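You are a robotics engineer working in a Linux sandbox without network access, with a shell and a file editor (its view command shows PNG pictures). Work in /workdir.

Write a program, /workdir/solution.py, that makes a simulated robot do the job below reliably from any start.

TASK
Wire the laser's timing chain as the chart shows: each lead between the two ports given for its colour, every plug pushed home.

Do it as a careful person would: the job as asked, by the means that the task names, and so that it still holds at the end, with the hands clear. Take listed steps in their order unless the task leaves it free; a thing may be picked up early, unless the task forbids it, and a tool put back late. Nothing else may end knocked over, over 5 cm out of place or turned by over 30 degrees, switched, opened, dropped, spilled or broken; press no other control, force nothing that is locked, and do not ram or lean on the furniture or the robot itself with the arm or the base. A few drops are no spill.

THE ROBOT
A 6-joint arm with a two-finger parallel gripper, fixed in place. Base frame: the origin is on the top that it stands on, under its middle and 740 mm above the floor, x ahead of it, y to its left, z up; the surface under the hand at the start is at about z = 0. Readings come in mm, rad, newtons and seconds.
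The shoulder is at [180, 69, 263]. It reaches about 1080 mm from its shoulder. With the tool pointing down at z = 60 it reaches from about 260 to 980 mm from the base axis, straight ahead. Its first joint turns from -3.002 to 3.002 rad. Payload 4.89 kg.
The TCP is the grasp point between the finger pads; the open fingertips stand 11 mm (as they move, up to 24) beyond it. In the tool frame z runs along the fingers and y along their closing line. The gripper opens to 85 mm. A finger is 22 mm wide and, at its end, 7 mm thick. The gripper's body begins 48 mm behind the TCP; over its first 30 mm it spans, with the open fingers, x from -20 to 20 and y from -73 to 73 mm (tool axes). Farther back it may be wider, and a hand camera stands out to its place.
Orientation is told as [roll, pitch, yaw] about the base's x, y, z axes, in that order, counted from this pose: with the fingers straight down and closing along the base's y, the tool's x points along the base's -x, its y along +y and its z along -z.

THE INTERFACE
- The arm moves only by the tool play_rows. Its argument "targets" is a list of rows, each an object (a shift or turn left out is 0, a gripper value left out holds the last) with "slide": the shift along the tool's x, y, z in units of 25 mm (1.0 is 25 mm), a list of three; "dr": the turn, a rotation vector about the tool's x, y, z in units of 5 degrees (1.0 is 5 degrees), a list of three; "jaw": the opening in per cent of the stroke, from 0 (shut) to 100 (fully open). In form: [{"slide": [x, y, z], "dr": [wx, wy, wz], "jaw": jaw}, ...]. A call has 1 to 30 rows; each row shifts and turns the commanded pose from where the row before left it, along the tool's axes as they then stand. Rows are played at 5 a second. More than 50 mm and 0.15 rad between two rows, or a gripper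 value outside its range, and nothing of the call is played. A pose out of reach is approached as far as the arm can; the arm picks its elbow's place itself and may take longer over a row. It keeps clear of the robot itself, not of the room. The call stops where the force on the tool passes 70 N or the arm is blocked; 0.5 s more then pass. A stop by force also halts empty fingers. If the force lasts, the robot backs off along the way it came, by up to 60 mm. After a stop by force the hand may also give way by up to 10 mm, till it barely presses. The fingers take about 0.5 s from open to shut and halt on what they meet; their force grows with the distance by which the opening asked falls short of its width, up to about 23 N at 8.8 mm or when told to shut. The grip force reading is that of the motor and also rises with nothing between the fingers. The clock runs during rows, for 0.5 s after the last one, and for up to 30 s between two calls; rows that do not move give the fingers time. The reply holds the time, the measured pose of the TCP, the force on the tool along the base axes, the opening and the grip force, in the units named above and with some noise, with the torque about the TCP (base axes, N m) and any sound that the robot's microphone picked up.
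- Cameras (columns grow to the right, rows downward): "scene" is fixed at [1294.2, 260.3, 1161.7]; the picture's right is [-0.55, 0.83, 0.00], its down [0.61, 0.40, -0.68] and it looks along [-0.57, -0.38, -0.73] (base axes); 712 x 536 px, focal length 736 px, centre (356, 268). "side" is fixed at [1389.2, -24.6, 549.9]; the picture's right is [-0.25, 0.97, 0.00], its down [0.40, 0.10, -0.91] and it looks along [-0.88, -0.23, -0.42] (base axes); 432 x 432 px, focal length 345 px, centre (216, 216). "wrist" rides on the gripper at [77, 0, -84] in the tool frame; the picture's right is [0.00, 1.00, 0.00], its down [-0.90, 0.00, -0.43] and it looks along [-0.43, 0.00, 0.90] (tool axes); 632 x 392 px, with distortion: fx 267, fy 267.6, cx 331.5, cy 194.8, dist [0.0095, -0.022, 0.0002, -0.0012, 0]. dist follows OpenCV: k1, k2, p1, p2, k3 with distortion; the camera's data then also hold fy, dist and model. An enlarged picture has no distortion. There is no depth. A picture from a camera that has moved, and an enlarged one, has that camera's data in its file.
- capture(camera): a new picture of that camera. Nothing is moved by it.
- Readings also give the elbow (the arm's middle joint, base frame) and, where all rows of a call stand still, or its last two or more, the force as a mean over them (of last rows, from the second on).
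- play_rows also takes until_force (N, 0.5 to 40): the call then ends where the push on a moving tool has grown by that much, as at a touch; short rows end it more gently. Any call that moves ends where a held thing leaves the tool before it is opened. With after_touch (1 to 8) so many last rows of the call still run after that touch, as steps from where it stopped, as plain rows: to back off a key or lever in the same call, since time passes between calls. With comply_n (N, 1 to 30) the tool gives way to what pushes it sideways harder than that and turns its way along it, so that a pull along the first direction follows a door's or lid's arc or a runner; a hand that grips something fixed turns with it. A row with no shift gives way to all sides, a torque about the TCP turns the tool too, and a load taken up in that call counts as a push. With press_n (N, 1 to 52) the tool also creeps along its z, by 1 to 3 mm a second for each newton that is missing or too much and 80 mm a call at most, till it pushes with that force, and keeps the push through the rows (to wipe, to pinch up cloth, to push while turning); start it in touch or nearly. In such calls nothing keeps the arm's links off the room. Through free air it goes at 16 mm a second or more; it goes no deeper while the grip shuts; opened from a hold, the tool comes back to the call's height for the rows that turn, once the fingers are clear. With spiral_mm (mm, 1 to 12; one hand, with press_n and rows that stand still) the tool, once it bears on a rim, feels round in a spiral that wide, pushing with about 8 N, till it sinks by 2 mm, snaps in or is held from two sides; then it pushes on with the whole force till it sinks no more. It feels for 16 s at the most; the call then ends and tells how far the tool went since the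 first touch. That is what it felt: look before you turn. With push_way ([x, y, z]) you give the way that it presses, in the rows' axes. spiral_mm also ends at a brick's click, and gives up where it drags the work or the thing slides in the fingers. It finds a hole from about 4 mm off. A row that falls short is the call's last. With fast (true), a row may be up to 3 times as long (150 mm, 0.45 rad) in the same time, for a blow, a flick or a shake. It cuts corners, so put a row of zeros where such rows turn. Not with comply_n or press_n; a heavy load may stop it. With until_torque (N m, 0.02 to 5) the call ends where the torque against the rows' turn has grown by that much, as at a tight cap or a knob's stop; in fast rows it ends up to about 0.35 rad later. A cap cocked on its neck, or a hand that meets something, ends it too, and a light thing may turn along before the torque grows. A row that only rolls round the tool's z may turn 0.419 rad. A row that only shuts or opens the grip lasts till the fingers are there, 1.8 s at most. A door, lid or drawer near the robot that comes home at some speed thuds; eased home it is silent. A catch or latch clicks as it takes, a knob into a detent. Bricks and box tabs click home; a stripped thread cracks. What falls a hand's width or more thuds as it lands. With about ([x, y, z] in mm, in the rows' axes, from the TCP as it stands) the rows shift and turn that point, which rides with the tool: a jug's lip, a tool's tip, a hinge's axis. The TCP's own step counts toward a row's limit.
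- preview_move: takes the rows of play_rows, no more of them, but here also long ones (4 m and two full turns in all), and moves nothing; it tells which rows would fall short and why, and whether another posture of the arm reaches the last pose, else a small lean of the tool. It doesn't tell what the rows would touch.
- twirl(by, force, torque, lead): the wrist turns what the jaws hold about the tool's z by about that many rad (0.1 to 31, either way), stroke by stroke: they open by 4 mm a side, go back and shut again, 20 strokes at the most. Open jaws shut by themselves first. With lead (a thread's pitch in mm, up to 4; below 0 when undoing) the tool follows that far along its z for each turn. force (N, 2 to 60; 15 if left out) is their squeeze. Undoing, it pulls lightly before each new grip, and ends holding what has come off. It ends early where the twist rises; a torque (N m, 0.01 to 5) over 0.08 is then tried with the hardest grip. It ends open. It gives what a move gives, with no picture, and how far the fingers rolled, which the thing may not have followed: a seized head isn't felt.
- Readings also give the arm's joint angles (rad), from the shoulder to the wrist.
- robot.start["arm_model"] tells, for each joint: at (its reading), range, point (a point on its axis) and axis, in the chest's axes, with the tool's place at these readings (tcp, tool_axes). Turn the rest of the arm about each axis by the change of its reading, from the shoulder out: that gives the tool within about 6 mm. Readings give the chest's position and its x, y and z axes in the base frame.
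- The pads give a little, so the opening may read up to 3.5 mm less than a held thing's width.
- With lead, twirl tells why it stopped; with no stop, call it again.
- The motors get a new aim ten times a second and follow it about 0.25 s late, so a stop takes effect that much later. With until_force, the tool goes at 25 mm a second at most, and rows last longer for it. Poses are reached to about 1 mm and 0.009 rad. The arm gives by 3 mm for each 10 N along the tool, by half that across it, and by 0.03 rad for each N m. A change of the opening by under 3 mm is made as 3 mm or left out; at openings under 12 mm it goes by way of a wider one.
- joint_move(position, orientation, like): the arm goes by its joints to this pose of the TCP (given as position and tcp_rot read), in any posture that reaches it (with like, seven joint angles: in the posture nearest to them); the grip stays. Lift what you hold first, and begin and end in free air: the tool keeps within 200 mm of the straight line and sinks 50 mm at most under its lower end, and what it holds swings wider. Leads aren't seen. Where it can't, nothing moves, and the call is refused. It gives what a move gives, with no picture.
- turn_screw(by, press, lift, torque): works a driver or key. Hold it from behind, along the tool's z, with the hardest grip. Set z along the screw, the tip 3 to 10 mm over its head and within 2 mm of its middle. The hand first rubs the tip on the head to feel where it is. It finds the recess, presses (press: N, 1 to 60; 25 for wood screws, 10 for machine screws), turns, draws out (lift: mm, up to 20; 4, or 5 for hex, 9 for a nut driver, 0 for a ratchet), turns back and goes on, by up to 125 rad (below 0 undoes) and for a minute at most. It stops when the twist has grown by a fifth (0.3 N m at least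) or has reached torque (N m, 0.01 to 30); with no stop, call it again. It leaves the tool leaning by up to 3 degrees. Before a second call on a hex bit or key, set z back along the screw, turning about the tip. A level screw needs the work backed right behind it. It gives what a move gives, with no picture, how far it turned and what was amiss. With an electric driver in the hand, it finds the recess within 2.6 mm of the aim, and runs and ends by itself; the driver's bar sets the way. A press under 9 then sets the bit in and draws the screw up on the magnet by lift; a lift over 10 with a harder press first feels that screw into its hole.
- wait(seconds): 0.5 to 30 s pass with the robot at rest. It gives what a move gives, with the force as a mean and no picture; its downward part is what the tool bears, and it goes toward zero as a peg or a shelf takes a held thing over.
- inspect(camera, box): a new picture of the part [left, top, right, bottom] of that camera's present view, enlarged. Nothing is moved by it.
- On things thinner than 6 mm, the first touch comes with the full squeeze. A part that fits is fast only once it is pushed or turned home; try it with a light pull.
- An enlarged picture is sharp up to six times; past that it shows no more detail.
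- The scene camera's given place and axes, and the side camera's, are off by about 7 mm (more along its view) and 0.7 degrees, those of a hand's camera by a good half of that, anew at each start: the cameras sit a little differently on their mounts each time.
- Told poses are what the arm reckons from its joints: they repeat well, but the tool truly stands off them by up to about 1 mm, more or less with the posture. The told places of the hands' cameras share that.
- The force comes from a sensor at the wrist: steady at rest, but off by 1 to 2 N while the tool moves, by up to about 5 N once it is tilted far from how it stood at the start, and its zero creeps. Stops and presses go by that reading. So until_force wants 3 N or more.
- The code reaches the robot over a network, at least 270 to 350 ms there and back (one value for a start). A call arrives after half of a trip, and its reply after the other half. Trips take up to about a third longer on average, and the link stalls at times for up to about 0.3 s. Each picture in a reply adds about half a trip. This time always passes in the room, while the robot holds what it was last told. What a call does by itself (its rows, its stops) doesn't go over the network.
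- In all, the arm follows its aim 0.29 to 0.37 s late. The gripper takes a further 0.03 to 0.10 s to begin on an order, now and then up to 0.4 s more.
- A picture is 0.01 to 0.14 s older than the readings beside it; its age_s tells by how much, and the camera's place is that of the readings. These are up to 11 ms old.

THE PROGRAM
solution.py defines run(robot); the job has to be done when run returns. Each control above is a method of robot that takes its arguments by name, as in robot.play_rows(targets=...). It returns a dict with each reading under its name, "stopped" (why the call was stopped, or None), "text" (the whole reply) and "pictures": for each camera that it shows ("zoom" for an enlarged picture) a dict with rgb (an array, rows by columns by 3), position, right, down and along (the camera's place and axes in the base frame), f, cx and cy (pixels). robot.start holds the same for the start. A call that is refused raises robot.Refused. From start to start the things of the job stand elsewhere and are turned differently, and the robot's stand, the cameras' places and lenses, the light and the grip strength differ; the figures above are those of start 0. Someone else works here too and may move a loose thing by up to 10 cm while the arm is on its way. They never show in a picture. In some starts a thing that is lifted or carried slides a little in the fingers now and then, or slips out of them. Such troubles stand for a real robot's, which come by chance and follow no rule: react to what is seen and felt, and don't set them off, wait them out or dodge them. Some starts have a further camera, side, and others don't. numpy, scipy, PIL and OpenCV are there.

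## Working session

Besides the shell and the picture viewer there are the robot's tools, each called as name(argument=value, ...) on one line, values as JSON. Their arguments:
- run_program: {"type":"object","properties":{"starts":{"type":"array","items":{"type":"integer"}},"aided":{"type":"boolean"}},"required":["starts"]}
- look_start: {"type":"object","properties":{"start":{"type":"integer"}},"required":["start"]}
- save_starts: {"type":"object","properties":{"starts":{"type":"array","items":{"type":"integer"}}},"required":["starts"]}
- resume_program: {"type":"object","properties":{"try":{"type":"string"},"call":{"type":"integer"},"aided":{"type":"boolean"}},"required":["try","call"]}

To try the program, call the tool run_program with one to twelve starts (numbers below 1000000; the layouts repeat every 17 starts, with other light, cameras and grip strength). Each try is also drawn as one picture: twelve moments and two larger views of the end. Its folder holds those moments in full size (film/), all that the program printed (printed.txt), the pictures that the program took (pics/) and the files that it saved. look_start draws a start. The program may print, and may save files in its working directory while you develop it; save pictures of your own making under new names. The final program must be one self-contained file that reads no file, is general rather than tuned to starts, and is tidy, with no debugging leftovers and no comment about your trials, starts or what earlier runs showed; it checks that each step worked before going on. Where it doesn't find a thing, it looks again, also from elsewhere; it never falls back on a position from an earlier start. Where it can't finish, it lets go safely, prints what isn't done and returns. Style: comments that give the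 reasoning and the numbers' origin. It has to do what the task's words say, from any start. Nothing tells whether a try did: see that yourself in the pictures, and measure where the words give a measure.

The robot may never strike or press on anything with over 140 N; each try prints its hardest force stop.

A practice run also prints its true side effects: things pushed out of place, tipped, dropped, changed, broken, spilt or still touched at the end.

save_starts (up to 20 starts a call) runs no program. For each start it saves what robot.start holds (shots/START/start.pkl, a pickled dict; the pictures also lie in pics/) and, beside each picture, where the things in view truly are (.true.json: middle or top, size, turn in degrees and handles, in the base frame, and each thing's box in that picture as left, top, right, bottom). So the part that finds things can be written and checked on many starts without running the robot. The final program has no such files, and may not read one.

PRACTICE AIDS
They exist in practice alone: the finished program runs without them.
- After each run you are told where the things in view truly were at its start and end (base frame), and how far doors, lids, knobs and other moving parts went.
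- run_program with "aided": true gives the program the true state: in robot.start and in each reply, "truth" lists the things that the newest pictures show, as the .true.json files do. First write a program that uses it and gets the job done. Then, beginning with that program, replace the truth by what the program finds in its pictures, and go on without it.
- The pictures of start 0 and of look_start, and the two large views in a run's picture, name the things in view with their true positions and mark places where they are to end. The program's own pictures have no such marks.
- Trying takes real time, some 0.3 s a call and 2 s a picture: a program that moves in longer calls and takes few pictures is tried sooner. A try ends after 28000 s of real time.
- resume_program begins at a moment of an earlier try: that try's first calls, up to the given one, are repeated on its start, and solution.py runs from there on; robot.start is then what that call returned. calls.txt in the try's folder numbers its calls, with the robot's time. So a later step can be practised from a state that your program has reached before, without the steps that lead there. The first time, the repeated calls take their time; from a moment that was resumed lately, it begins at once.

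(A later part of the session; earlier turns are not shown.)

```bash
cd /workdir; sed -n 243,412p dev/parts/70_job.py
```

```text
            if not covered and self.crowding(pose, opening, tip, plug.axis, PLUG_RADIUS) < 0.018 \
                    and self.docking_cost(port, hold) < math.inf and self.can_come_down(pose, opening):
                yield cost, hold, pose, opening

    def can_come_down(self, pose, opening):
        return all(pose.apart(other) > 6 for other in self.missed) \
            and self.arm.is_clear([pose.moved(UP * up) for up in (0, 20, 40, 60)], 3.5, 2, opening)

    def setbacks(self, plug):
        """How often this plug couldn't be taken as it lies."""
        return sum(other.colour == plug.colour and math.dist(other.tip, plug.tip) < 6 for other in self.awkward)

    def burying(self, colour, plugs):
        """Over how many of these plugs this lead would arch when it is wired; those close to a panel count double."""
        places = np.reshape([(plug.middle - self.bench.port(port)) @ self.bench.panel(port).axes.T
                             for port in self.open_ports(colour) for plug in plugs if plug.colour != colour], (-1, 3))
        return sum(((np.abs(places[:, 0]) < 45) & (places[:, 1] < n)).sum() for n in (70, 130))

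    def choose(self):
        """The plug to take next and its port, or None if no wanted plug is known."""
        options = []
        for plug in self.loose:
            mates = [other for other in self.loose if other.colour == plug.colour and other is not plug]
            # A lead that lies on this one would be dragged along, so it comes first, unless it would then bury this one.
            covered = any(len(self.open_ports(colour)) == 2 and not self.burying(colour, [plug] + mates)
                          for other in [plug] + mates for colour in other.under)
            for port in self.open_ports(plug.colour):
                grasp, place = not self.setbacks(plug) and next(self.grasps(plug, port), None), self.bench.port(port)
                # Plugs near the panels come first, as wired leads would cover them; a begun lead is finished.
                cost = self.bench.distance(plug.tip, 500) + 0.2 * math.dist(plug.tip, place) + (15 * grasp[0] if grasp else 200) \
                    - 900 * any(other in self.bench.filled for other in CHART[plug.colour]) + 250 * covered \
                    + 110 * self.burying(plug.colour, self.loose) \
                    + 60 * (self.setbacks(plug) + max(self.failures[plug.colour] - 2, 0))
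                for mate in mates:
                    # A lead is a springy hairpin. Unless the move opens it, it drives the other plug under this one.
                    side = np.cross(UP, plug.axis + mate.axis + 1e-3)
                    opening = (place - mate.tip) @ unit(side) * np.sign((plug.middle - mate.middle) @ side)
                    cost += np.clip(90 - opening, 0, 200) * (math.dist(plug.tip, mate.tip) < 130)
                options.append((cost, plug, port))
        return min(options, key=lambda option: option[0])[1:] if options else None

    # ---- taking plugs

    def measure(self, plug, poses, opening):
        """Look at a loose plug from two sides of these poses, ending above it; returns its exact place."""
        arm, views = self.arm, []
        for shifts in ((50, -50, 30, -30), (0,)):
            goals = [pose.moved(UP * 60 + level(pose.heading + math.pi / 2) * shift) for pose in poses for shift in shifts]
            if arm.travel(goals, clearance=3.5, jaw=opening):
                views.append(arm.look([around(plug.at(5), 14), around(plug.at(50), 14)]))
        if not views:
            return plug
        # The plug may be propped up on cables, or have been found the wrong way round.
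        pixel = plug.view.project(plug.middle)
        best = None
        for height, way in ((0, 1), (0, -1), (5, 1), (10, 1), (16, 1), (24, 1)):
            middle = plug.view.at_height(pixel, PLUG_RADIUS + height)
            guess = replace(plug, tip=middle + way * (plug.tip - plug.middle), axis=way * plug.axis)
            fitted = fit_plug(guess, views, self.cast, np.array([4, 3, 1.0 + height / 4, deg(6), deg(3 + height)]))
            if best is None or fitted.score.sum() > best.score.sum():
                best = fitted
            if best.score[:4].min() > 0.7:
                break
        note("  measured", best.middle.round(1), round(math.degrees(best.pitch), 1), len(views), best.score)
        if best.score[:4].mean() < 0.55:
            raise Mishap("the plug is not where it was seen")
        return best

    def take(self, pose, opening, play, widths):
        """Come down on a thing, at most `play` short of this pose, and shut the fingers on it; returns where."""
        arm = self.arm
        way = arm.way_to(pose.moved(UP * 40), then=[pose])
        self.missed.append(pose)
        if not way or not arm.move(way, jaw=opening):
            raise Mishap("the hand can't get there")
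        self.recent, self.spots = [], []
        if not arm.move([pose], until_force=SNAG) and arm.now.place[2] > pose.place[2] + play:
            raise Mishap("the fingers came down on something")
        arm.grip(0)
        if not widths[0] < arm.width < widths[1]:
            raise Mishap(f"the fingers shut to {arm.width} mm")
        self.missed.pop()
        pose = arm.now
        # The fingers may bear on the bench, and the end of that pressure would be felt as a pull on the lead.
        arm.move([pose.moved(4 * UP)])
        return pose

    def pick(self, plug, port):
        """Take a loose plug for this port; False if the hand can't get at it."""
        arm = self.arm
        first = [] if self.setbacks(plug) else list(itertools.islice(self.grasps(plug, port), 3))
        self.awkward.append(plug)
        if not first:
            return False
        exact = self.measure(plug, [pose for _, _, pose, _ in first], first[0][3])
        hopeless = set()
        for _, hold, pose, opening in itertools.islice(self.grasps(exact, port), 40):
            above = pose.moved(UP * 55)
            if hold in hopeless or not arm.way_to(above, then=[pose]):
                continue
            if not self.way_in(port, hold.plug(plug.colour), [above], slack=0):
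                hopeless.add(hold)
                continue
            note("  hold", hold, round(math.degrees(wrap(pose.heading - exact.heading))), round(math.degrees(pose.roll)))
            # The pads centre the plug and line it up; the rest of its place in the hand stays as it lay.
            lying = exact.in_tool(self.take(pose, opening, hold.sink - 1.3, (11.0, 14.5)))
            axis = unit(lying.axis * [1, 0, 1])
            arm.held = Plug(plug.colour, lying.at(31.0) * [1, 0, 1] + 31.0 * axis, axis)
            self.awkward.pop()
            return True
        return False

    def pinches(self, plug):
        """Ways to take a plug anyhow, by its barrel or its cable, the best first: (pose, opening, skew, radius)."""
        options = []
        spots = [(plug.at(31.0), plug.axis, PLUG_RADIUS, PLUG_RADIUS - sink) for sink in (DEEP, SHALLOW) if plug.is_seen]
        spots += [(*spot, CABLE_RADIUS, 0.7) for spot in plug.cable[1:]]
        for (index, (place, direction, radius, height)), flip, skew, tilt in itertools.product(
                enumerate(spots), (0, 180), (0, 25, -25, 50, -50), (0, 15, 30)):
            # Askew to a cable, the hand can lean away from a panel that it runs along.
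            pose = Pose(place, math.atan2(direction[1], direction[0]) + deg(flip + skew), deg(tilt))
            pose = pose.putting(CORNER, place * [1, 1, 0] + UP * height - (5 if tilt else 11) * level(pose.heading))
            opening = opening_for(radius, skew)
            if opening < 45:
                cost = index + abs(skew) / 8 + tilt / 10 + flip / 180 + 250 * self.crowding(pose, opening, place, direction, radius) \
                    + sum(5 for other in self.missed if math.dist(pose.place, other.place) < 20)
                options.append((cost, pose, opening, skew, radius))
        return (option[1:] for option in sorted(options, key=lambda option: option[0]) if self.can_come_down(*option[1:3]))

    def clearings(self, plug, port, bend):
        """Swings (angle, how much nearer) about the bend that bring a plug to where it can be taken, the best first.

        A leg that is only drawn back springs forward again. Swung aside about the bend, it stays.
        """
        fixed = [self.bench.port(other) for other in CHART[plug.colour] if other in self.bench.filled]
        earlier = [other.tip for other in self.awkward if other.colour == plug.colour]
        options = []
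        for angle, nearer in grid([-100, -75, -55, -40, -28, -18, 18, 28, 40, 55, 75, 100], [0, 40]):
            moved = swung(Pose(plug.tip + nearer * unit(bend - plug.tip), plug.heading), bend, deg(angle))
            laid = Plug(plug.colour, moved.place, level(moved.heading))
            u, n, _ = self.bench.row.to_local(laid.tip)
            # The leads lay within these bounds to begin with, so the bench reaches that far.
            if -400 < u < 400 and 70 < n < 420 and all(math.dist(laid.tip, place) < 0.77 * LEAD_LENGTH for place in fixed):
                grasp = posing(HOLDS[0].plug(plug.colour), laid.tip, laid.heading)
                room = min(self.bench.distance(laid.middle), self.arm.leeway([grasp, grasp.moved(UP * 60)]).min() + 100, 140)
                opening = min([math.dist(laid.tip, place) for place in fixed] + [200])
                cost = abs(abs(angle) - 35) / 25 + nearer / 40 - room / 25 - opening / 50 + 30 * self.clutter(laid.middle) \
                    + math.dist(laid.tip, self.bench.port(port)) / 300 + sum(2 for tip in earlier if math.dist(tip, laid.tip) < 50)
                options.append((cost, deg(angle), nearer, laid))
        options.sort(key=lambda option: option[0])
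        return ([option[1:3] for option in options[:12] if any(self.grasps(option[3], port))]
                or [option[1:3] for option in options])[:6]

    def lay_out(self, plug, port):
        """Take a plug that can't go to its port as it lies, and lay it down in the open."""
        arm = self.arm
        end, direction = plug.cable[-1] if plug.cable else (plug.at(BOOT_END), plug.axis)
        bend = end - direction * (LEG - BOOT_END - 10 * len(plug.cable))
        clearings = self.clearings(plug, port, bend)
        # The hand turns along with the cable, or less where the last joint would come to its end.
        for share, (pose, opening, skew, radius) in itertools.product((1, 0.5, 0), itertools.islice(self.pinches(plug), 20)):
            # If there is room, draw the plug out from under what lies on it; then lift it over the other leads.
            back = unit((bend - pose.place) * [1, 1, 0])
            drawn = pose.moved(50 * back + 5 * UP)
            drawn = drawn if plug.under and self.can_come_down(drawn, opening) else pose.moved(15 * UP)
            for angle, nearer in clearings:
                turn = share * (angle - deg(skew))
                goal = swung(pose.moved(nearer * back + 2 * UP, heading=turn - angle), bend, angle)
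                start, lifted, above = arm.unwound([pose, drawn.moved(45 * UP), goal.moved(55 * UP)])
                if abs(above.heading - start.heading - turn) > 1 or not self.can_come_down(goal, opening):
```

```bash
cd /workdir; cat dev/parts/10_head.py dev/parts/20_view.py
```

```text
"""Wire the laser's timing chain.

Lengths are in mm, angles in rad and forces in N, in the robot's base frame unless said otherwise.
"""
import itertools
import math
from dataclasses import dataclass, replace
from functools import cache, cached_property

import cv2
import numpy as np
from scipy.optimize import least_squares
from scipy.spatial.transform import Rotation

deg = math.radians
UP = np.array([0.0, 0.0, 1.0])

# The chart: each lead's colour and its two ports.
CHART = {
    "red": ("A", "LAMP"),
    "yellow": ("B", "Q-SWITCH"),
    "green": ("C", "GATE"),
    "blue": ("D", "TRIG"),
    "white": ("E", "CH 2"),
    "orange": ("MONITOR", "CH 1"),
}

# The instruments, measured on rectified pictures of their panels. In an instrument's own frame u runs along
# the panel (to the left as one faces it) from its middle, n out of the panel, and z up from the bench.
# name: (middle in the row's frame, width, height, ports' u, knobs' u and z)
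INSTRUMENTS = {
    "laser driver": (250.0, 210.0, 128.0, {"LAMP": 30.0, "Q-SWITCH": -30.0}, [(-75.0, 100.0)]),
    "delay generator": (0.0, 250.0, 104.0, {"A": 90.0, "B": 45.0, "C": 0.0, "D": -45.0, "E": -90.0}, [(-100.0, 83.0)]),
    "gate unit": (-205.0, 130.0, 104.0, {"GATE": 30.0, "MONITOR": -30.0}, []),
    "oscilloscope": (-395.0, 220.0, 144.0, {"CH 1": 60.0, "CH 2": 5.0, "TRIG": -50.0},
                     [(u, z) for u in (-55.0, -83.0) for z in (87.0, 113.0)]),
}
INSTRUMENT_DEPTH = 200.0
KNOB_RADIUS, KNOB_LENGTH = 7.0, 10.0
PORT_HEIGHT, HOLE_RADIUS, RING_RADIUS = 40.0, 3.25, 7.45

# A plug, measured on enlarged pictures, from its tip backward: pin, metal collar, coloured barrel, boot.
PIN_END, COLLAR_END, BARREL_END, BOOT_END = 9.0, 17.0, 41.0, 52.0
PIN_RADIUS, PLUG_RADIUS, BOOT_RADII, CABLE_RADIUS = 2.5, 6.5, (4.4, 3.2), 2.0

STROKE = 85.0
FINGER_END = 24.0  # the nearly shut fingertips stand this far beyond the TCP
FINGER_HALF_WIDTH, FINGER_THICKNESS = 11.0, 6.5
OPEN = 19.0  # the opening for taking a plug: 3 mm of play a side, and little room needed beside it


def unit(v):
    return v / np.linalg.norm(v, axis=-1, keepdims=True)


def level(heading):
    """The level direction with this heading."""
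    return np.array([math.cos(heading), math.sin(heading), 0.0])


def wrap(angle):
    return (angle + math.pi) % math.tau - math.pi


def dot(a, b):
    return np.einsum("...i,...i", a, b)


def from_box(points, middle, half):
    """Each point's distance from a box (below 0 inside)."""
    x, y, z = np.moveaxis(np.abs(points - middle) - half, -1, 0)
    deepest = np.maximum(np.maximum(x, y), z)
    return np.where(deepest < 0, deepest, np.sqrt(np.maximum(x, 0) ** 2 + np.maximum(y, 0) ** 2 + np.maximum(z, 0) ** 2))


def from_line(points, start, end):
    """Each point's distance from the line between two points."""
    points, line = points - start, np.subtract(end, start)
    return np.linalg.norm(points - np.clip(dot(points, line) / dot(line, line), 0, 1)[..., None] * line, axis=-1)


@dataclass
class Frame:
    """A place and turn on the bench, with local coordinates (u, n, z)."""
    x: float
    y: float
    turn: float

    @property
    def axes(self):
        return np.array([level(self.turn), level(self.turn + math.pi / 2), UP])

    def to_base(self, local):
        return np.asarray(local, float) @ self.axes + [self.x, self.y, 0.0]

    def to_local(self, points):
        return (np.asarray(points, float) - [self.x, self.y, 0.0]) @ self.axes.T

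    def shifted(self, u):
        return Frame(*self.to_base([u, 0.0, 0.0])[:2], self.turn)

    @property
    def inward(self):
        """The heading that points into a panel of this frame."""
        return self.turn - math.pi / 2


# ----------------------------------------------------------------------------------------------- pictures

class View:
    """A picture with its camera. `error` corrects the told camera: a turn and a shift in its own axes."""

    def __init__(self, picture, error=np.zeros(6)):
        self.rgb = picture["rgb"]
        left, _, right = np.linalg.svd([picture["right"], picture["down"], picture["along"]])
        self.told_axes, self.told_place = left @ right, np.array(picture["position"], float)
        self.focal = np.array([picture["f"], picture.get("fy", picture["f"])], float)
        self.centre = np.array([picture["cx"], picture["cy"]], float)
        self.dist = picture.get("dist")
        self.correct(error)

    def correct(self, error):
        self.axes = Rotation.from_rotvec(error[:3]).as_matrix() @ self.told_axes
        self.place = self.told_place + error[3:] @ self.told_axes

    def _distort(self, xy):
        if self.dist is None:
            return xy
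        k1, k2, p1, p2, k3 = self.dist
        x, y = xy[..., 0], xy[..., 1]
        r2 = np.minimum(x * x + y * y, 2.6)  # the polynomial folds back beyond the picture's corners
        gain = 1 + r2 * (k1 + r2 * (k2 + r2 * k3))
        return np.stack([x * gain + 2 * p1 * x * y + p2 * (r2 + 2 * x * x),
                         y * gain + p1 * (r2 + 2 * y * y) + 2 * p2 * x * y], -1)

    def project(self, points):
        local = (np.asarray(points, float) - self.place) @ self.axes.T
        return self._distort(local[..., :2] / np.maximum(local[..., 2:], 1e-3)) * self.focal + self.centre

    def ray(self, pixels):
        xy = seen = (np.asarray(pixels, float) - self.centre) / self.focal
        for _ in range(0 if self.dist is None else 20):
            xy = xy + seen - self._distort(xy)
        return unit(np.concatenate([xy, np.ones_like(xy[..., :1])], -1) @ self.axes)

    def at_height(self, pixels, z):
        """Where the rays through these pixels meet the level z."""
        ray = self.ray(pixels)
        return self.place + ray * (z - self.place[2]) / ray[..., 2:]

    def scale(self, point):
        """Pixels per mm at this point."""
        return self.focal[0] / max((point - self.place) @ self.axes[2], 1.0)

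    def shows(self, pixels, margin=0):
        height, width = self.rgb.shape[:2]
        return ((pixels >= margin) & (pixels <= np.array([width, height]) - 1 - margin)).all(-1)


def sample(image, pixels):
    """The image's values at pixels of any array shape, interpolated."""
    flat = np.clip(pixels, -10, 5000).astype(np.float32).reshape(-1, 2)
    count = len(flat)
    flat = np.resize(flat, (-(-count // 1024), 1024, 2))  # remap takes maps of limited side length only
    values = cv2.remap(image, flat, None, cv2.INTER_LINEAR, borderMode=cv2.BORDER_REPLICATE)
    return values.reshape(-1, *image.shape[2:])[:count].reshape(pixels.shape[:-1] + image.shape[2:])


def blur(image, sigma):
    return cv2.GaussianBlur(image.astype(np.float32), (0, 0), sigma)


def peaks(score, least, radius):
    """(row, column) of the local maxima of at least that score, the best first."""
    top = cv2.dilate(score, np.ones((2 * radius + 1,) * 2, np.uint8))
    found = np.argwhere((score >= top) & (score >= least))
    return found[np.argsort(-score[tuple(found.T)])]


def grid(*axes):
    return np.stack(np.meshgrid(*axes, indexing="ij"), -1).reshape(-1, len(axes))
```

```bash
cd /workdir; cat dev/parts/40_arm.py
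```

```text
# ------------------------------------------------------------------------------------------------ the arm

TOOL_DOWN = np.diag([-1.0, 1.0, -1.0])
UPPER_ARM, FOREARM = 425.0, 392.0  # as the arm's model tells them, like the wrist's offsets in `Links`

# The robot stops its parts short of one another. The least distances that it allows between their centre lines were
# fitted to previews of moves, to about 3 mm: from the upper arm, the forearm, the column, the mast and the foot plate.
KEPT_APART = {
    "forearm": (None, None, 148, 80, 63),
    "first wrist": (None, None, 120, 100, 75),
    "second wrist": (144, None, None, 100, None),
    "hand": (120, 107, 110, 90, 57),
    "knuckles": (70, 69, 80, 60, 30),
    "camera": (70, 40, 80, 60, 31),
    "fingers": (None, None, None, None, 12),
}
MAST = np.array([-98.0, -168.0, 0.0])
PLATE = ([0.0, -37.5, 78.0], [141.0, 167.5, 18.0])  # its middle and half its size
# Shifts and turns that are tried on a pose to get it clear of something; none is downward, where the leads lie.
NUDGES = np.random.default_rng(0).normal(size=(60, 6)) * [30, 30, 25, 0.25, 0.15, 0.1]
NUDGES[:, 2] = np.abs(NUDGES[:, 2])


@dataclass(frozen=True)
class Pose:
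    """A pose of the TCP. The camera is at the hand's back, and `heading` is the level way to its front.

    `tilt` swings the fingers forward from straight down; `roll` then turns the hand about the heading.
    """
    place: np.ndarray
    heading: float
    tilt: float = 0.0
    roll: float = 0.0

    @staticmethod
    def of(place, axes):
        heading, roll, pitch = Rotation.from_matrix(axes @ TOOL_DOWN).as_euler("ZXY")
        return Pose(np.array(place, float), heading, -pitch, roll)

    @cached_property
    def axes(self):
        """The tool's axes as columns."""
        return tool_axes([self])[0]

    def to_base(self, tool_points):
        return self.place + np.asarray(tool_points) @ self.axes.T

    def to_tool(self, points):
        return (np.asarray(points) - self.place) @ self.axes

    def moved(self, shift, heading=0.0, tilt=0.0, roll=0.0):
        return Pose(self.place + shift, self.heading + heading, self.tilt + tilt, self.roll + roll)

    def putting(self, tool_point, at):
        """The same attitude, placed so that this point of the tool comes to lie there."""
        return replace(self, place=at - self.axes @ tool_point)

    def turn_to(self, other):
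        return math.hypot(other.heading - self.heading, other.tilt - self.tilt) + abs(other.roll - self.roll)

    def apart(self, other):
        """A distance between poses, in which a turn counts by how far it takes the camera."""
        return math.dist(self.place, other.place) + 100 * self.turn_to(other)

    def toward(self, other, share):
        return self.moved((other.place - self.place) * share, (other.heading - self.heading) * share,
                          (other.tilt - self.tilt) * share, (other.roll - self.roll) * share)


def tool_axes(poses):
    return Rotation.from_euler("ZXY", [(pose.heading, pose.roll, -pose.tilt) for pose in poses]).as_matrix() @ TOOL_DOWN


def steps_along(start, way, step, turn):
    """Poses along the way, at most so far and so much turned from one another."""
    steps = []
    for a, b in zip([start] + way, way):
        count = max(1, math.ceil(math.dist(a.place, b.place) / step), math.ceil(a.turn_to(b) / turn))
        steps += [a.toward(b, (i + 1) / count) for i in range(count)]
    return steps


def rows_for(start, steps):
    return [{"slide": (a.to_tool(b.place) / 25).tolist(),
             "dr": (Rotation.from_matrix(a.axes.T @ b.axes).as_rotvec() / deg(5)).tolist()}
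            for a, b in zip([start] + steps, steps)]


def box_points(xs, ys, zs):
    """Points about 6 mm apart on the surface of a box."""
    points = grid(*(np.linspace(a, b, 2 + int(abs(b - a) / 6)) for a, b in (xs, ys, zs)))
    return points[((points == points.min(0)) | (points == points.max(0))).any(1)]


@cache
def hand_points(opening):
    """The hand's outline in the tool frame, for openings up to 45 mm, measured on pictures from its sides."""
    y = opening / 2
    finger = np.concatenate([
        box_points((-11, 11), (y, y + FINGER_THICKNESS), (-13, FINGER_END)),  # pad
        box_points((-7, 7), (y + FINGER_THICKNESS, y + 13), (-13, 17)),       # its back
        box_points((-15, 15), (y, y + 18), (-38, -13)),                       # lower knuckle
        box_points((-20, 20), (0, y + 14), (-88, -38)),                       # inner link
        box_points((-14, 14), (y + 18, y + 35), (-45, -19)),                  # outer link, in two steps
        box_points((-14, 14), (y + 18, 62 + y / 3), (-80, -42)),
    ])
    angle, z = grid(np.linspace(0, math.tau, 32), np.linspace(-200, -100, 11)).T
    return np.concatenate([finger, finger * [1, -1, 1],
                           np.column_stack([40 * np.cos(angle), 40 * np.sin(angle), z]),  # body
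                           box_points((-53.5, -32), (-18, 18), (-123, -83)),              # box at the front
                           box_points((64, 98), (-15, 15), (-118, -82))])                 # camera


class Links:
    """Where the arm's joints are, with the elbow up, in each of these poses."""

    def __init__(self, arm, poses):
        self.places, self.axes = np.array([pose.place for pose in poses]), tool_axes(poses)
        along, closing = self.axes[..., 2], self.axes[..., 1]
        self.wrist = self.places - along * arm.tool_length  # where the last two axes cross
        x, y, _ = (self.wrist - arm.pivot).T
        self.swing = np.arctan2(y, x) - np.arcsin(np.minimum(134 / np.maximum(np.hypot(x, y), 1), 1))
        self.side = np.column_stack([-np.sin(self.swing), np.cos(self.swing), 0 * x])  # the shoulder's axis
        inward = unit(np.cross(self.side, along))
        zero = np.cross(along, inward)
        self.twist = np.arctan2(dot(np.cross(zero, closing), along), dot(zero, closing))  # the last joint's angle
        self.fifth = self.wrist + 100 * inward
        self.fourth = self.fifth - 127 * self.side
        self.shoulder = arm.pivot + 7 * self.side
        self.span = np.linalg.norm(self.fourth - self.shoulder, axis=1)
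        lift = np.arccos(np.clip((UPPER_ARM ** 2 + self.span ** 2 - FOREARM ** 2) / (2 * UPPER_ARM * self.span), -1, 1))
        out = unit(self.fourth - self.shoulder)
        self.elbow = self.shoulder + UPPER_ARM * (np.cos(lift) * out.T + np.sin(lift) * np.cross(out, self.side).T).T

    def to_base(self, tool_points):
        """An array of poses by points by coordinates."""
        return self.places[:, None] + np.asarray(tool_points, float) @ self.axes.transpose(0, 2, 1)


def between(start, end, count):
    return np.linspace(start, end, count, axis=1)


class Arm:
    """Moves the arm by poses, and takes the hand camera's pictures."""

    def __init__(self, robot):
        self.robot = robot
        self.reading = robot.start
        model = robot.start["arm_model"]
        points, axes = np.array(model["point"]), np.array(model["axis"])
        self.pivot = points[0] + robot.start["chest position"]
        self.tool_length = math.dist(points[5] + axes[5] * ((points[6] - points[5]) @ axes[5]), model["tcp"])
        self.twist_limit = model["range"][6][1] - deg(2)
        self.wide = View(robot.start["pictures"]["wrist"])
        self.camera_place = self.now.to_tool(self.wide.told_place)
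        self.camera_axes = self.wide.told_axes @ self.now.axes
        self.camera_error = np.zeros(6)
        self.bench = None
        self.held = None  # the plug between the fingers, in the tool frame

    @property
    def now(self):
        axes = Rotation.from_euler("xyz", self.reading["tcp_rot"]).as_matrix() @ TOOL_DOWN
        return self.unwound([Pose.of(self.reading["position"], axes)])[0]

    @property
    def force(self):
        return np.array(self.reading.get("mean force", self.reading["ft_force"]), float)

    @property
    def width(self):
        return self.reading["grip_width"]

    def unwound(self, poses):
        """The poses with their headings counted so that going evenly between them keeps the last joint in range."""
        links = Links(self, poses)
        return [replace(pose, heading=heading + wrap(pose.heading - heading))
                for pose, heading in zip(poses, links.swing - links.twist)]

    # ---- what is in the way

    def clearance(self, poses, opening=OPEN, enough=20.0, load=None):
        """How far the hand, the wrist and a plug `load` stay from everything but loose leads, in each pose."""
        links, hand = Links(self, poses), hand_points(round(opening))
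        if load is not None:
            hand = np.concatenate([hand, load.at(np.array([0.0, BOOT_END]))])
        points = links.to_base(hand)
        # The wrist's housings, as balls of 55 mm radius.
        balls = np.concatenate([between(links.wrist, links.fifth, 3), between(links.fifth, links.fourth - 13 * links.side, 3)], 1)
        return np.min([self.bench.distance(points, enough).min(1),
                       points[:, hand[:, 2] < -13, 2].min(1),  # only the pads may come near the bench top
                       np.minimum(self.bench.distance(balls, enough + 55), balls[..., 2]).min(1) - 55], 0)

    def leeway(self, poses):
        """How far the arm stays from where it would meet itself or a joint's end, in each pose."""
        links = Links(self, poses)
        elbow, fourth = links.elbow - 21 * links.side, links.fourth - 21 * links.side
        parts = {"forearm": between(elbow, fourth, 12),
                 "first wrist": between(links.fourth - 10 * links.side, links.fifth - 5 * links.side, 5),
                 "second wrist": between(links.fifth + 0.09 * (links.wrist - links.fifth), links.wrist, 4),
                 "hand": links.to_base(grid([0], [0], np.linspace(-20, 137, 5) - self.tool_length)),
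                 "knuckles": links.to_base(grid([0], [-46, 0, 46], [-46, -86])),
                 "camera": links.to_base([[77, 0, -100]]),
                 "fingers": links.to_base(grid([0], [-20, 20], [10]))}
        bodies = [(from_line, (links.shoulder + 130 * links.side)[:, None], (links.elbow + 130 * links.side)[:, None]),
                  (from_line, elbow[:, None], fourth[:, None]),
                  (from_line, self.pivot * [1, 1, 0], self.pivot - 12 * UP),
                  (from_line, MAST, MAST + 1500 * UP),
                  (from_box, *PLATE)]
        gaps = [distance(parts[name], *body).min(1) - least for name, leasts in KEPT_APART.items()
                for (distance, *body), least in zip(bodies, leasts) if least]
        return np.min(gaps + [UPPER_ARM + FOREARM - 15 - links.span, 150 * (self.twist_limit - np.abs(links.twist))], 0)

    def is_clear(self, poses, clearance, leeway=0.0, opening=OPEN):
        return self.leeway(poses).min() >= leeway and self.clearance(poses, opening, clearance + 1).min() >= clearance

    def reaches(self, way):
        """Whether the arm can follow this way. Where that is a near thing, the robot is asked."""
        start, way = self.now, self.unwound(way)
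        if self.leeway(steps_along(start, way, 15.0, 0.1)).min() > 12:
            return True
        for coarse in (1, 1.5, 2.5, 5, 10):  # a preview takes 30 rows at most
            steps = steps_along(start, way, 40 * coarse, 0.2 * coarse)
            if len(steps) <= 30:
                break
        try:
            return not self.robot.preview_move(targets=rows_for(start, steps)).get("would fall short")
        except self.robot.Refused:
            return False

    def route(self, start, goal, caution=5.0):
        """A way between two poses that keeps 12 mm off things and `caution` off the arm's limits; or None."""
        start, goal = self.unwound([start, goal])
        opening = min(max(self.width, OPEN), 45)

        def room(poses):
            return np.minimum(self.clearance(poses, opening, load=self.held), self.leeway(poses) + 12 - caution)

        # Either end may be in a tight place; from there the margin has to grow by and by.
        ends = list(zip((start, goal), room([start, goal]) - 1.5))

        def spare(poses):
            return room(poses) - [min(12, *(at_end + 0.05 * pose.apart(end) for end, at_end in ends)) for pose in poses]

        def mend(a, b, depth):
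            """Go straight, or else round the worst place of the straight way."""
            steps = steps_along(a, [b], 12.0, 0.08)
            spares = spare(steps)
            if spares.min() >= 0:
                return [b]
            for spread in (0.5, 1.2, 3)[:3 * depth]:
                trials = self.unwound([steps[spares.argmin()].moved(nudge[:3], *nudge[3:]) for nudge in spread * NUDGES])
                trials = list(itertools.compress(trials, spare(trials) >= 5 * spread))
                via = min(trials, key=lambda pose: a.apart(pose) + pose.apart(b), default=None)
                first = via and mend(a, via, depth - 1)
                second = first and mend(via, b, depth - 1)
                if second:
                    return first + second
            return None

        return mend(start, goal, 3)

    def way_to(self, goal, via=(), then=()):
        """A way by the poses `via` to the goal, from where the arm can go on by `then`; or None."""
        via = list(via)
        for caution in (5.0, 12.0):
            way = self.route(via[-1] if via else self.now, goal, caution)
            if not way:
                break
            if self.reaches(via + way + list(then)):
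                return via + way
        return None

    # ---- moving

    def _play(self, steps, jaw=None, **options):
        start = self.now
        while steps:
            part, steps = steps[:30], steps[30:]
            rows = rows_for(start, part)
            if jaw is not None:
                rows[0]["jaw"] = 100 * jaw / STROKE
            self.reading = self.robot.play_rows(targets=rows, **options)
            if self.reading["stopped"] or "short" in self.reading["text"]:
                return False
            start = part[-1]
        return True

    def move(self, way, step=45.0, **options):
        """Go through these poses, `step` mm a row; True if nothing stopped the arm."""
        # The arm lags by 0.3 s and would cut the corners, so it stands still for a row at each.
        way = [pose for pose in self.unwound(way) for _ in range(2)][:-1]
        return self._play(steps_along(self.now, way, step, 0.14), **options)

    def feel_along(self, way, limit):
        """Go through these poses unless something holds the hand back by `limit`; True if it got to the end."""
        steps = steps_along(self.now, self.unwound(way), 20.0, 0.14)
        while True:
            start, width = self.now, self.width
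            if self._play(steps, until_force=limit):
                return True
            # The sensor's zero wanders as the hand tilts. Such a stop doesn't come again at once, a real one does.
            now = self.now
            if not self.reading["stopped"] or start.apart(now) < 12 or self.width < width - 2:
                return False
            nearest = int(np.argmin([now.apart(pose) for pose in steps]))
            steps = steps_along(now, steps[min(nearest + 1, len(steps) - 1):], 25.0, 0.145)

    def grip(self, opening):
        self.reading = self.robot.play_rows(targets=[{"jaw": 100 * opening / STROKE}])

    def rest(self):
        """Stand still for a moment; the force then read is a mean."""
        self.reading = self.robot.wait(seconds=0.5)

    def travel(self, goals, clearance=15.0, **how):
        """Go to the first of these poses that is clear and in reach; True if the arm got there."""
        for goal in goals:
            way = self.way_to(goal) if self.is_clear([goal], clearance, 3) else None
            if way:
                return self.move(way, **how)
        return False

    # ---- looking

    def viewpoint(self, target, heading, elevation, distance, drop=0.0):
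        """The pose that looks at the target along this heading, so steeply down and from so far.

        The target then lies by `drop` off the picture's middle, away from the fingers.
        """
        steepness = math.atan2(self.camera_axes[2, 2], -self.camera_axes[2, 0])
        sight = level(heading) * math.cos(elevation) - UP * math.sin(elevation)
        return Pose(target, heading, steepness - elevation + drop).putting(self.camera_place, target - sight * distance)

    def viewpoints(self, target, heading, elevation, distance, drop=0.0):
        """That viewpoint, and then others less and less like it, for where it is out of reach."""
        changes = grid([0, -15, 15, -30, -45, -60], [0, 7, -7, -14], [0, 30, 70], [0, -10, 10])
        for aside, steeper, farther, lower in changes[np.argsort(np.abs(changes) @ [1 / 15, 1 / 7, 1 / 30, 1 / 10])]:
            yield self.viewpoint(target, heading + deg(aside), elevation + deg(steeper), distance + farther, drop + deg(lower))

    def look(self, points=None):
        """A picture of the hand camera, enlarged to these points if any are given, with the TCP's pose as `pose`."""
        box = None
        if points is not None:
            now = self.now
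            self.wide.told_axes, self.wide.told_place = self.camera_axes @ now.axes.T, now.to_base(self.camera_place)
            self.wide.correct(self.camera_error)
            pixels, size = self.wide.project(np.reshape(points, (-1, 3))), np.array(self.wide.rgb.shape[1::-1])
            pixels = np.clip(pixels, 0, size)
            # Keep the picture's own proportions; enlarging more than six times shows nothing more.
            half = size * min(max((np.ptp(pixels, axis=0) / size).max(), 1 / 6), 1) / 2
            middle = np.clip((pixels.min(0) + pixels.max(0)) / 2, half, size - half)
            if half[0] < 0.4 * size[0]:
                box = [round(v) for v in (*(middle - half), *(middle + half))]
        if box:
            picture = self.robot.inspect(camera="wrist", box=box)["pictures"]["zoom"]
        else:
            picture = self.robot.capture(camera="wrist")["pictures"]["wrist"]
        view = View(picture, self.camera_error)
        axes = view.told_axes.T @ self.camera_axes
        view.pose = Pose.of(view.told_place - axes @ self.camera_place, axes)
        return view
```

```bash
cd /workdir; ls runs | tail -14; for d in runs/*031*; do echo "--- $d"; cat $d/printed.txt | cut -c1-150 | head -30; tail -1 $d/calls.txt | cut -c1-100; done
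```

```text
030_start361
030_start378
030_start395
030_start412
031_start1000
031_start1001
031_start1002
031_start1003
031_start1004
031_start1005
031_start1006
031_start1007
031_start1008
031_start1009
--- runs/031_start1000
All twelve plugs are home.
445 820.3 s play_rows
--- runs/031_start1001
red lead to LAMP: the fingers came down on something
All twelve plugs are home.
442 846.9 s play_rows
--- runs/031_start1002
yellow lead to Q-SWITCH: the plug is not where it was seen
yellow lead to Q-SWITCH: the lead is caught
All twelve plugs are home.
450 911.3 s play_rows
--- runs/031_start1003
yellow lead to Q-SWITCH: the fingers came down on something
yellow lead to Q-SWITCH: the fingers came down on something
yellow lead to Q-SWITCH: the lead is caught
blue lead to TRIG: the fingers came down on something
All twelve plugs are home.
499 960.6 s play_rows
--- runs/031_start1004
All twelve plugs are home.
417 778.3 s play_rows
--- runs/031_start1005
All twelve plugs are home.
443 800.1 s play_rows
--- runs/031_start1006
white lead to E: the fingers came down on something
white lead to CH 2: the fingers came down on something
All twelve plugs are home.
461 859.7 s play_rows
--- runs/031_start1007
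blue lead to D: the plug slipped out of the fingers
blue lead to D: the lead is caught
blue lead to D: the lead is caught
blue lead to D: the lead is caught
blue lead to D: the lead is caught
blue lead to D: the lead is caught
blue lead to D: the lead is caught
blue lead to D: the lead is caught
blue lead to D: the lead is caught
Not done: no plug is home in D, TRIG.
629 1338.0 s play_rows
--- runs/031_start1008
red lead to LAMP: the plug is not where it was seen
blue lead to TRIG: the fingers came down on something
blue lead to TRIG: the lead is caught
blue lead to TRIG: the lead is caught
red lead to A: the fingers came down on something
red lead to A: the fingers came down on something
red lead to A: the fingers came down on something
red lead to A: the fingers came down on something
red lead to LAMP: the fingers came down on something
red lead to LAMP: the plug is not where it was seen
All twelve plugs are home.
666 1384.8 s play_rows
--- runs/031_start1009
blue lead to TRIG: the fingers came down on something
All twelve plugs are home.
457 865.8 s play_rows
```

```bash
cd /workdir; cat dev/parts/50_plugs.py; cat dev/harness.py; cat dev/build.sh dev/n.sh
```

```text
# -------------------------------------------------------------------------------------------------- plugs

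# The leads' hues against the grey bench, as angles in the plane of `chroma`. They scatter by 5 degrees.
HUES = {"red": deg(2), "orange": deg(29), "yellow": deg(56), "green": deg(135), "blue": deg(-141)}


def chroma(rgb):
    """Colour without lightness, as complex numbers. It is made of logarithms, so a cast only adds a constant."""
    red, green, blue = np.moveaxis(np.log(np.asarray(rgb, np.float32) + 12), -1, 0)
    return red - (green + blue) / 2 + 0.866j * (green - blue)


def ink(rgb, colour, cast):
    """How strongly each pixel has a lead's colour: about 0.5 to 1 on it. For white it is the lightness."""
    tint = chroma(rgb) - cast
    if colour == "white":
        return (np.log(rgb.mean(-1) + 12) - 1.5 * np.maximum(np.abs(tint) - 0.12, 0)).astype(np.float32)
    tint = tint * np.exp(-1j * HUES[colour])
    tolerance = deg(30 if colour in ("green", "blue") else 14)  # red, orange and yellow are 27 degrees apart
    return (np.abs(tint) * np.exp(-(np.angle(tint) / tolerance) ** 4)).astype(np.float32)


@dataclass(eq=False)
class Plug:
    colour: str
    tip: np.ndarray
    axis: np.ndarray  # from the cable toward the tip
    score: float = 0.0
    view: View = None   # the picture from above that it was found in,
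    cable: tuple = ()   # its cable as traced there,
    under: tuple = ()   # and the colours of the leads that lie on that

    def at(self, back):
        """The point of its axis so far behind the tip."""
        return self.tip - np.multiply.outer(back, self.axis)

    @property
    def is_seen(self):
        return np.any(self.score)

    @property
    def middle(self):
        return self.at((COLLAR_END + BARREL_END) / 2)

    @property
    def heading(self):
        return math.atan2(self.axis[1], self.axis[0])

    @property
    def pitch(self):
        return math.asin(self.axis[2])

    def in_tool(self, pose):
        return replace(self, tip=pose.to_tool(self.tip), axis=self.axis @ pose.axes)

    def in_base(self, pose):
        return replace(self, tip=pose.to_base(self.tip), axis=pose.axes @ self.axis)


def find_plugs(view, bench, cast):
    """The plugs that lie on the bench in a picture from above, to about 2 mm."""
    height, width = view.rgb.shape[:2]
    spots = view.at_height(grid(np.linspace(0, width, 9), np.linspace(0, height, 9)), PLUG_RADIUS)
    spots = bench.row.to_local(spots[np.linalg.norm(spots - view.place, axis=1) < 2.2 * view.place[2]])
    us, ns = (np.arange(low, high, 1.5) for low, high in zip(spots.min(0)[:2], spots.max(0)[:2]))
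    places = bench.row.to_base(grid(us, ns, [PLUG_RADIUS])).reshape(len(us), len(ns), 3)
    pixels = view.project(places)
    rgb = sample(blur(view.rgb, max(0.5, 0.5 * view.scale(places.mean((0, 1))))), pixels)
    images = {}
    for colour in CHART:
        image = ink(rgb, colour, cast)
        if colour == "white":
            ground = cv2.medianBlur(rgb.mean(2).astype(np.uint8), 25)
            image = np.maximum(image - np.log(ground + np.float32(12)), 0)
        image[~view.shows(pixels, 2)] = 0
        strength = cv2.dilate(blur(image, 1.3), np.ones((9, 9), np.uint8))
        images[colour] = np.minimum(image / np.maximum(strength, 0.2 if colour == "white" else 0.4), 1)
    # Where another lead shows, this one may lie under it.
    hidden = 0.6 * np.minimum(sum(images.values()), 1)
    # A plug from above, as points (behind the barrel's middle, aside) that have its colour or haven't.
    along = np.linspace(-10, 10, 7)
    parts = [grid(along, [-4.5, 4.5]), grid(np.linspace(14, 35, 8), [-1, 1]),  # barrel, boot and cable
             grid(along, [-9.5, 9.5]), grid([18, 22, 26], [-6.5, 6.5]),        # beside them
             grid([-33, -36, -39], [-1, 1]), grid([-15, -18], [-5, 5])]        # before the pin, collar
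    weights = np.concatenate([np.full(len(part), weight / len(part))
                              for part, weight in zip(parts, (0.75, 0.25, -0.4, -0.3, -0.15, -0.2))])
    back, aside = np.concatenate(parts).T / 1.5
    found = []
    for colour, image in images.items():
        layers = np.dstack([np.maximum(image, hidden), image])
        # A barrel is the only part of a lead that is wide enough to stay strong under this blur.
        for cell in peaks(blur(image, 2.7), 0.5, 4)[:12]:
            if bench.distance(places[tuple(cell)]) < 3:
                continue
            best = np.array([*cell, 0.0])
            for trials in (grid(np.arange(-6, 7, 1.5), np.arange(-6, 7, 1.5), np.radians(np.arange(0, 360, 12))),
                           grid(np.arange(-1.5, 1.6, 0.5), np.arange(-1.5, 1.6, 0.5), np.radians(np.arange(-9, 10, 3)))):
                row, column, turn = (best + trials).T[..., None]
                values = sample(layers, np.stack([column - back * np.sin(turn) + aside * np.cos(turn),
                                                  row - back * np.cos(turn) - aside * np.sin(turn)], -1))
                score = np.where(weights > 0, values[..., 0], values[..., 1]) @ weights
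                best = best + trials[score.argmax()]
            axis = level(bench.row.turn + best[2])
            middle = bench.row.to_base([us[0] + 1.5 * best[0], ns[0] + 1.5 * best[1], PLUG_RADIUS])
            plug = Plug(colour, middle + axis * (COLLAR_END + BARREL_END) / 2, axis, float(score.max()), view)
            if plug.score > 0.6 and view.shows(view.project(plug.at([0, BOOT_END])), 4).all():
                found.append(plug)
    return distinct(found)


def distinct(plugs):
    """The best of each group of findings that are too near together to be different plugs."""
    kept = []
    for plug in sorted(plugs, key=lambda plug: -plug.score):
        if all(math.dist(plug.middle[:2], other.middle[:2]) > 11 for other in kept):
            kept.append(plug)
    return kept


def mark_leads(view, cast, wired):
    """Masks for a picture from above: each lead, "any" of them, the "wired" ones, and what is as "thick" as a plug."""
    rgb = blur(view.rgb, 1.0)
    light, tint = rgb.mean(2), np.abs(chroma(rgb) - cast)
    ground = cv2.medianBlur(light.astype(np.uint8), 41)
    leads = ((tint > 0.3) | (light + 12 > 1.3 * (ground + 12.0))).astype(np.uint8)
    size = 2 * round(4 * view.focal[0] / view.place[2]) + 1  # 8 mm on the bench
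    masks = {colour: ink(rgb, colour, cast) > 0.4 for colour in HUES} | {"white": leads & (tint < 0.2), "any": leads}
    masks["wired"] = np.any([masks[colour] for colour in wired] + [0 * leads], 0)
    masks["thick"] = cv2.morphologyEx(leads, cv2.MORPH_OPEN, cv2.getStructuringElement(cv2.MORPH_ELLIPSE, (size, size)))
    return {name: mask.astype(np.uint8) for name, mask in masks.items()}


def trace_cable(plug, cast, length=220.0, step=10.0):
    """Points and forward directions of the cable behind a plug, as far as its picture shows it."""
    view = plug.view
    image = blur(ink(blur(view.rgb, 0.7), plug.colour, cast), 0.8)
    # A cable is what stands out from its surroundings as a thin line.
    image = np.minimum(cv2.morphologyEx(image, cv2.MORPH_TOPHAT, np.ones((15, 15), np.uint8)), 0.4)
    place, heading, trace = plug.at(BOOT_END), plug.heading + math.pi, []
    # Look three steps ahead along arcs, so that the trace goes straight on where cables cross.
    arcs = grid(np.radians(np.arange(-16, 17, 2)), np.arange(-0.02, 0.021, 0.005))
    ahead = np.arange(1, 3 * step + 1)
    while len(trace) * step < length:
        headings = heading + arcs[:, :1] + arcs[:, 1:] * ahead
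        points = place + np.cumsum(np.stack([np.cos(headings), np.sin(headings), 0 * headings], -1), axis=1)
        pixels = view.project(points)
        score = (sample(image, pixels) * view.shows(pixels, 2)).mean(1) - 0.1 * np.abs(arcs[:, 0])
        best = score.argmax()
        if score[best] < 0.13:
            break
        place, heading = points[best, int(step) - 1], headings[best, int(step) - 1]
        trace.append((place, -level(heading)))
    return trace


def lying_across(plug, line):
    """The colours of the leads that hide a part of this line along a plug or its cable, in the plug's picture."""
    points = np.concatenate([np.linspace(a, b, round(math.dist(a, b))) for a, b in zip(line, line[1:])])
    pixels = plug.view.project(points)
    return {colour for colour in CHART if colour != plug.colour and sample(plug.view.leads[colour], pixels).sum() >= 3}


def plug_edges():
    """A plug's edges as rows (part, behind the tip, radius, angle round from the camera's side, way, in ink).

    The colour, or else the lightness, falls off across an edge: way 0 is sideways, 1 toward the tip, -1 back.
    """
    sides, arc = [-math.pi / 2, math.pi / 2], np.radians(np.linspace(-60, 60, 13))
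    boot = grid(np.linspace(44, 51, 6), sides)
    return np.concatenate([
        grid([0], np.linspace(19, 39, 11), [PLUG_RADIUS], [-math.pi / 2], [0], [1]),   # the barrel's sides
        grid([1], np.linspace(19, 39, 11), [PLUG_RADIUS], [math.pi / 2], [0], [1]),
        grid([2], [COLLAR_END], [PLUG_RADIUS], arc, [1], [1]),                         # its border with the collar
        [(3, back, np.interp(back, [BARREL_END, BOOT_END], BOOT_RADII), side, 0, 1) for back, side in boot],
        grid([4], [BARREL_END - 0.2], [PLUG_RADIUS - 0.2], arc, [-1], [0]),            # its shaded rear face
        grid([5], [BARREL_END], [BOOT_RADII[0]], arc[::2], [1], [0]),
        grid([6], [BOOT_END], [BOOT_RADII[1]], arc[::2], [-1], [0]),                   # the boot's shaded end
    ])


PLUG_EDGES = plug_edges()


def edge_pixels(plug, view, outward=0.0):
    """Where the view shows the plug's edges, or points so far across them."""
    _, back, radius, angle, way, _ = PLUG_EDGES.T
    middle = plug.at(back)
    toward = view.place - middle
    toward -= np.outer(toward @ plug.axis, plug.axis)
    distance = np.linalg.norm(toward, axis=1)
    angle = np.where(way == 0, np.sign(angle) * np.arccos(radius / distance), angle)  # where the ray grazes
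    spoke = unit(toward) * np.cos(angle)[:, None] + np.cross(plug.axis, unit(toward)) * np.sin(angle)[:, None]
    across = np.where(way[:, None] == 0, spoke, np.outer(way, plug.axis))
    return view.project(middle + spoke * radius[:, None] + across * outward)


def fit_plug(guess, views, cast, spread, up=UP, reaches=(4.0, 2.0, 1.0)):
    """Fit a plug to its edges in enlarged pictures; its score is the share of each part's edges that are met.

    `spread` tells how far the guess may be out: along, aside and up (mm), in heading and in pitch.
    """
    aside = unit(np.cross(up, guess.axis))
    axes = np.array([guess.axis, aside, np.cross(guess.axis, aside)])

    def placed(x):
        axis = unit(np.array([1.0, x[3], x[4]]) @ axes)
        return replace(guess, tip=guess.middle + x[:3] @ axes + axis * (COLLAR_END + BARREL_END) / 2, axis=axis)

    images = []
    for view in views:
        rgb = blur(view.rgb, max(0.7, 0.15 * view.scale(guess.middle)))
        images.append((ink(rgb, guess.colour, cast), np.log(rgb.mean(2) + 12)))
    part, in_ink = PLUG_EDGES[:, 0], PLUG_EDGES[:, 5:] > 0
    x = np.zeros(5)
    for reach in reaches:
        plug, marks = placed(x), []
        for view, (inked, light) in zip(views, images):
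            pixels, scale = edge_pixels(plug, view), view.scale(plug.middle)
            normals = unit(edge_pixels(plug, view, 0.1) - pixels)
            offsets = np.linspace(-reach, reach, 61)
            line = pixels[:, None] + normals[:, None] * offsets[:, None] * scale
            fall = -np.gradient(np.where(in_ink, sample(inked, line), sample(light, line)), offsets, axis=1)
            best = fall.argmax(1)
            clear = (best > 0) & (best < 60) & (fall.max(1) > 0.12) & view.shows(pixels, 3)
            marks.append((view, line[np.arange(len(line)), best], normals / scale, clear))

        def misses(x):
            plug = placed(x)
            return np.array([np.where(clear, ((edge_pixels(plug, view) - found) * normals).sum(1), 9.0)
                             for view, found, normals, clear in marks])

        # The edges count by Cauchy's weights, so that a cable across the plug doesn't drag the fit.
        soft = 0.2 * reach
        fit = least_squares(lambda x: np.append(np.sign(m := misses(x)) * np.sqrt(np.log1p((m / soft) ** 2)), x / spread),
                            x, x_scale=spread)
        x = fit.x
    met = np.abs(misses(x)) < 0.5
    return replace(placed(x), score=np.array([met[:, part == index].mean() for index in np.unique(part)]))


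def held_edges():
    """The edges that a plug shows between the pads: points (behind the tip, aside, up), and points just across them."""
    def circle(back, radius, angles, further, wider):
        angles = np.radians(angles)
        return [np.column_stack([0 * angles + b, r * np.sin(angles), r * np.cos(angles)])
                for b, r in ((back, radius), (back + further, radius + wider))]

    flank = np.linspace(85, 130, 6)
    parts = [circle(COLLAR_END, PLUG_RADIUS, np.linspace(-65, 65, 19), -0.1, 0.1),
             circle(BARREL_END - 0.5, PLUG_RADIUS - 0.12, np.linspace(-60, 60, 13), -0.1, 0.1),
             circle(BARREL_END - 0.5, PLUG_RADIUS - 0.12, np.append(flank, -flank), 0, 0.1)]
    parts += [circle(back, np.interp(back, [BARREL_END, BOOT_END], BOOT_RADII) - 0.1, np.array([-90, 90]), 0, 0.1)
              for back in np.linspace(47.5, 51.5, 5)]
    return [np.concatenate(points) for points in zip(*parts)]


def fit_held(guess, view, cast, reach=1.0):
    """Fit a held plug, in the tool frame, to a picture; its score is how clearly its edges show, from 0 to 1.

    The pads leave it free to slide along (10 mm), to sink (5 mm) and to swing (24 degrees): `reach` scales these.
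    """
    edges, across = held_edges()
    pivot = guess.at(30.0)
    tilt = math.asin(guess.axis[2])

    def frames(x):
        along, rise, swing, aside = np.atleast_2d(x).T
        axis = np.column_stack([-np.cos(tilt + swing), 0 * swing, np.sin(tilt + swing)])
        up = np.cross([0, -1, 0], axis)
        return pivot + axis * (30 + along[:, None]) + up * rise[:, None] + np.outer(aside, [0, 1, 0]), axis, up

    def pixels(x, points):
        tip, axis, up = (v[:, None] for v in frames(x))
        return view.project(view.pose.to_base(tip - axis * points[:, :1] + points[:, 1:2] * [0, 1, 0] + up * points[:, 2:]))

    best = np.zeros(4)
    scale = view.scale(view.pose.to_base(pivot))
    # Seen from the camera, sinking looks much like sliding back; only the plug's size tells them apart.
    sight = unit(pivot - view.pose.to_tool(view.place))
    sight = np.array([sight @ guess.axis, sight @ np.cross([0, -1, 0], guess.axis), 0, 0])
    ways = np.array([[-sight[1], sight[0], 0, 0], sight, [0, 0, deg(3), 0], [0, 0, 0, 1]])
    for soft, counts, steps in ((0.5, (round(14 * reach), round(3 * reach), round(11 * reach), 1), (0.5, 2.5, 0.7, 0.7)),
                                (0.25, (3, 4, 4, 2), (0.2, 1.0, 0.25, 0.25)), (0.15, (2, 4, 3, 2), (0.1, 0.4, 0.12, 0.1))):
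        rgb = blur(view.rgb, soft * scale)
        image = np.dstack([np.log(rgb + 12), ink(rgb, guess.colour, cast)])
        trials = best + grid(*(np.arange(-count, count + 1) * step for count, step in zip(counts, steps))) @ ways
        normals = unit(pixels(best, across) - pixels(best, edges)) * soft * scale
        places = pixels(trials, edges)
        fall = sample(image, places - normals) - sample(image, places + normals)
        # Light and shade vary, so any change counts; but at the collar it has to be the lead's colour that ends.
        contrast = np.where(edges[:, 0] == COLLAR_END, 2 * np.maximum(fall[..., 3], 0), np.linalg.norm(fall[..., :3], axis=-1))
        clear = (contrast / (contrast + 0.35)).mean(1)
        index = (clear - np.abs(trials @ np.linalg.inv(ways)) @ [0.002, 0.012, 0.005, 0]).argmax()  # the least slip wins a tie
        best = trials[index]
    tip, axis, _ = frames(best)
    return Plug(guess.colour, tip[0], axis[0], clear[index])



# ===================== development harness (not part of the final program) =====================
import pickle as _pickle, time as _time
np.set_printoptions(precision=2, suppress=True, linewidth=200)
class _Recorder:
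    def __init__(self, robot):
        self._r = robot; self.Refused = robot.Refused; self.start = robot.start; self.calls = 0
        self._f = open('log.pkl', 'wb'); self._put('start', {}, robot.start)
    def _put(self, name, kw, rep):
        if isinstance(rep, dict):
            rep = dict(rep)
            rep['pictures'] = {k: dict(v, rgb=cv2.imencode('.webp', v['rgb'], [cv2.IMWRITE_WEBP_QUALITY, 97])[1]) for k, v in rep.get('pictures', {}).items()}
        _pickle.dump((name, kw, rep), self._f); self._f.flush()
    def __getattr__(self, name):
        def call(**kw):
            try: rep = getattr(self._r, name)(**kw)
            except self.Refused as e:
                self._put(name, kw, str(e)); print('REFUSED', name, e); raise
            self.calls += 1
            self._put(name, kw, rep)
            return rep
        return call
_real_run = run
def run(robot):
    t = _time.time(); c = _time.process_time()
    try: _real_run(_Recorder(robot))
    finally: print('real %.0f s, cpu %.0f s' % (_time.time() - t, _time.process_time() - c))
_R=[None]
_init=_Recorder.__init__
def _init2(self,robot): _init(self,robot); _R[0]=self
_Recorder.__init__=_init2
_notes=open('notes.txt','w')
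def note(*a,level=1):
    _notes.write('[%d] '%_R[0].calls+' '.join(str(x) for x in a)+'\n'); _notes.flush()
_print=print
def print(*a): note('!!',*a); _print(*a)
_kept=open('kept.pkl','wb')
def keep(tag,job,view,plug=None):
    p=plug or job.arm.held or Plug('red',UP,UP)
    _pickle.dump((tag,_R[0].calls,job.cast,dict(colour=p.colour,tip=p.tip,axis=p.axis),vars(view)|{'leads':None,'filled':set(job.bench.filled),'pose':vars(getattr(view,'pose',job.arm.now)),'rgb':cv2.imencode('.webp',view.rgb,[cv2.IMWRITE_WEBP_QUALITY, 101 if tag!='down' else 100])[1]},
        {k:vars(f) for k,f in job.bench.frames.items()},job.bench.port_height),_kept); _kept.flush()
#!/bin/bash
# usage: build.sh [experiment.py|final]
cd /workdir/dev
if [ "$1" = final ]; then python3 strip.py; else cat parts/*.py $1 harness.py > ../solution.py; fi
cat parts/*.py > sol.py
python3 -m py_compile ../solution.py && wc -l ../solution.py
#!/bin/bash
grep -v -e "  ports" -e "  push True" -e "  held" -e "  sits" -e "  measured" /workdir/runs/$1/notes.txt | cut -c1-190 | awk '{ if ($2=="hold") {printf " | %s %s %s %s %s", $3,$4,$5,$6,$7} else printf "\n%s", $0 }' | sed -e 's/Hold(tilt=//' -e 's/back=//' -e 's/sink=//'; echo
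```

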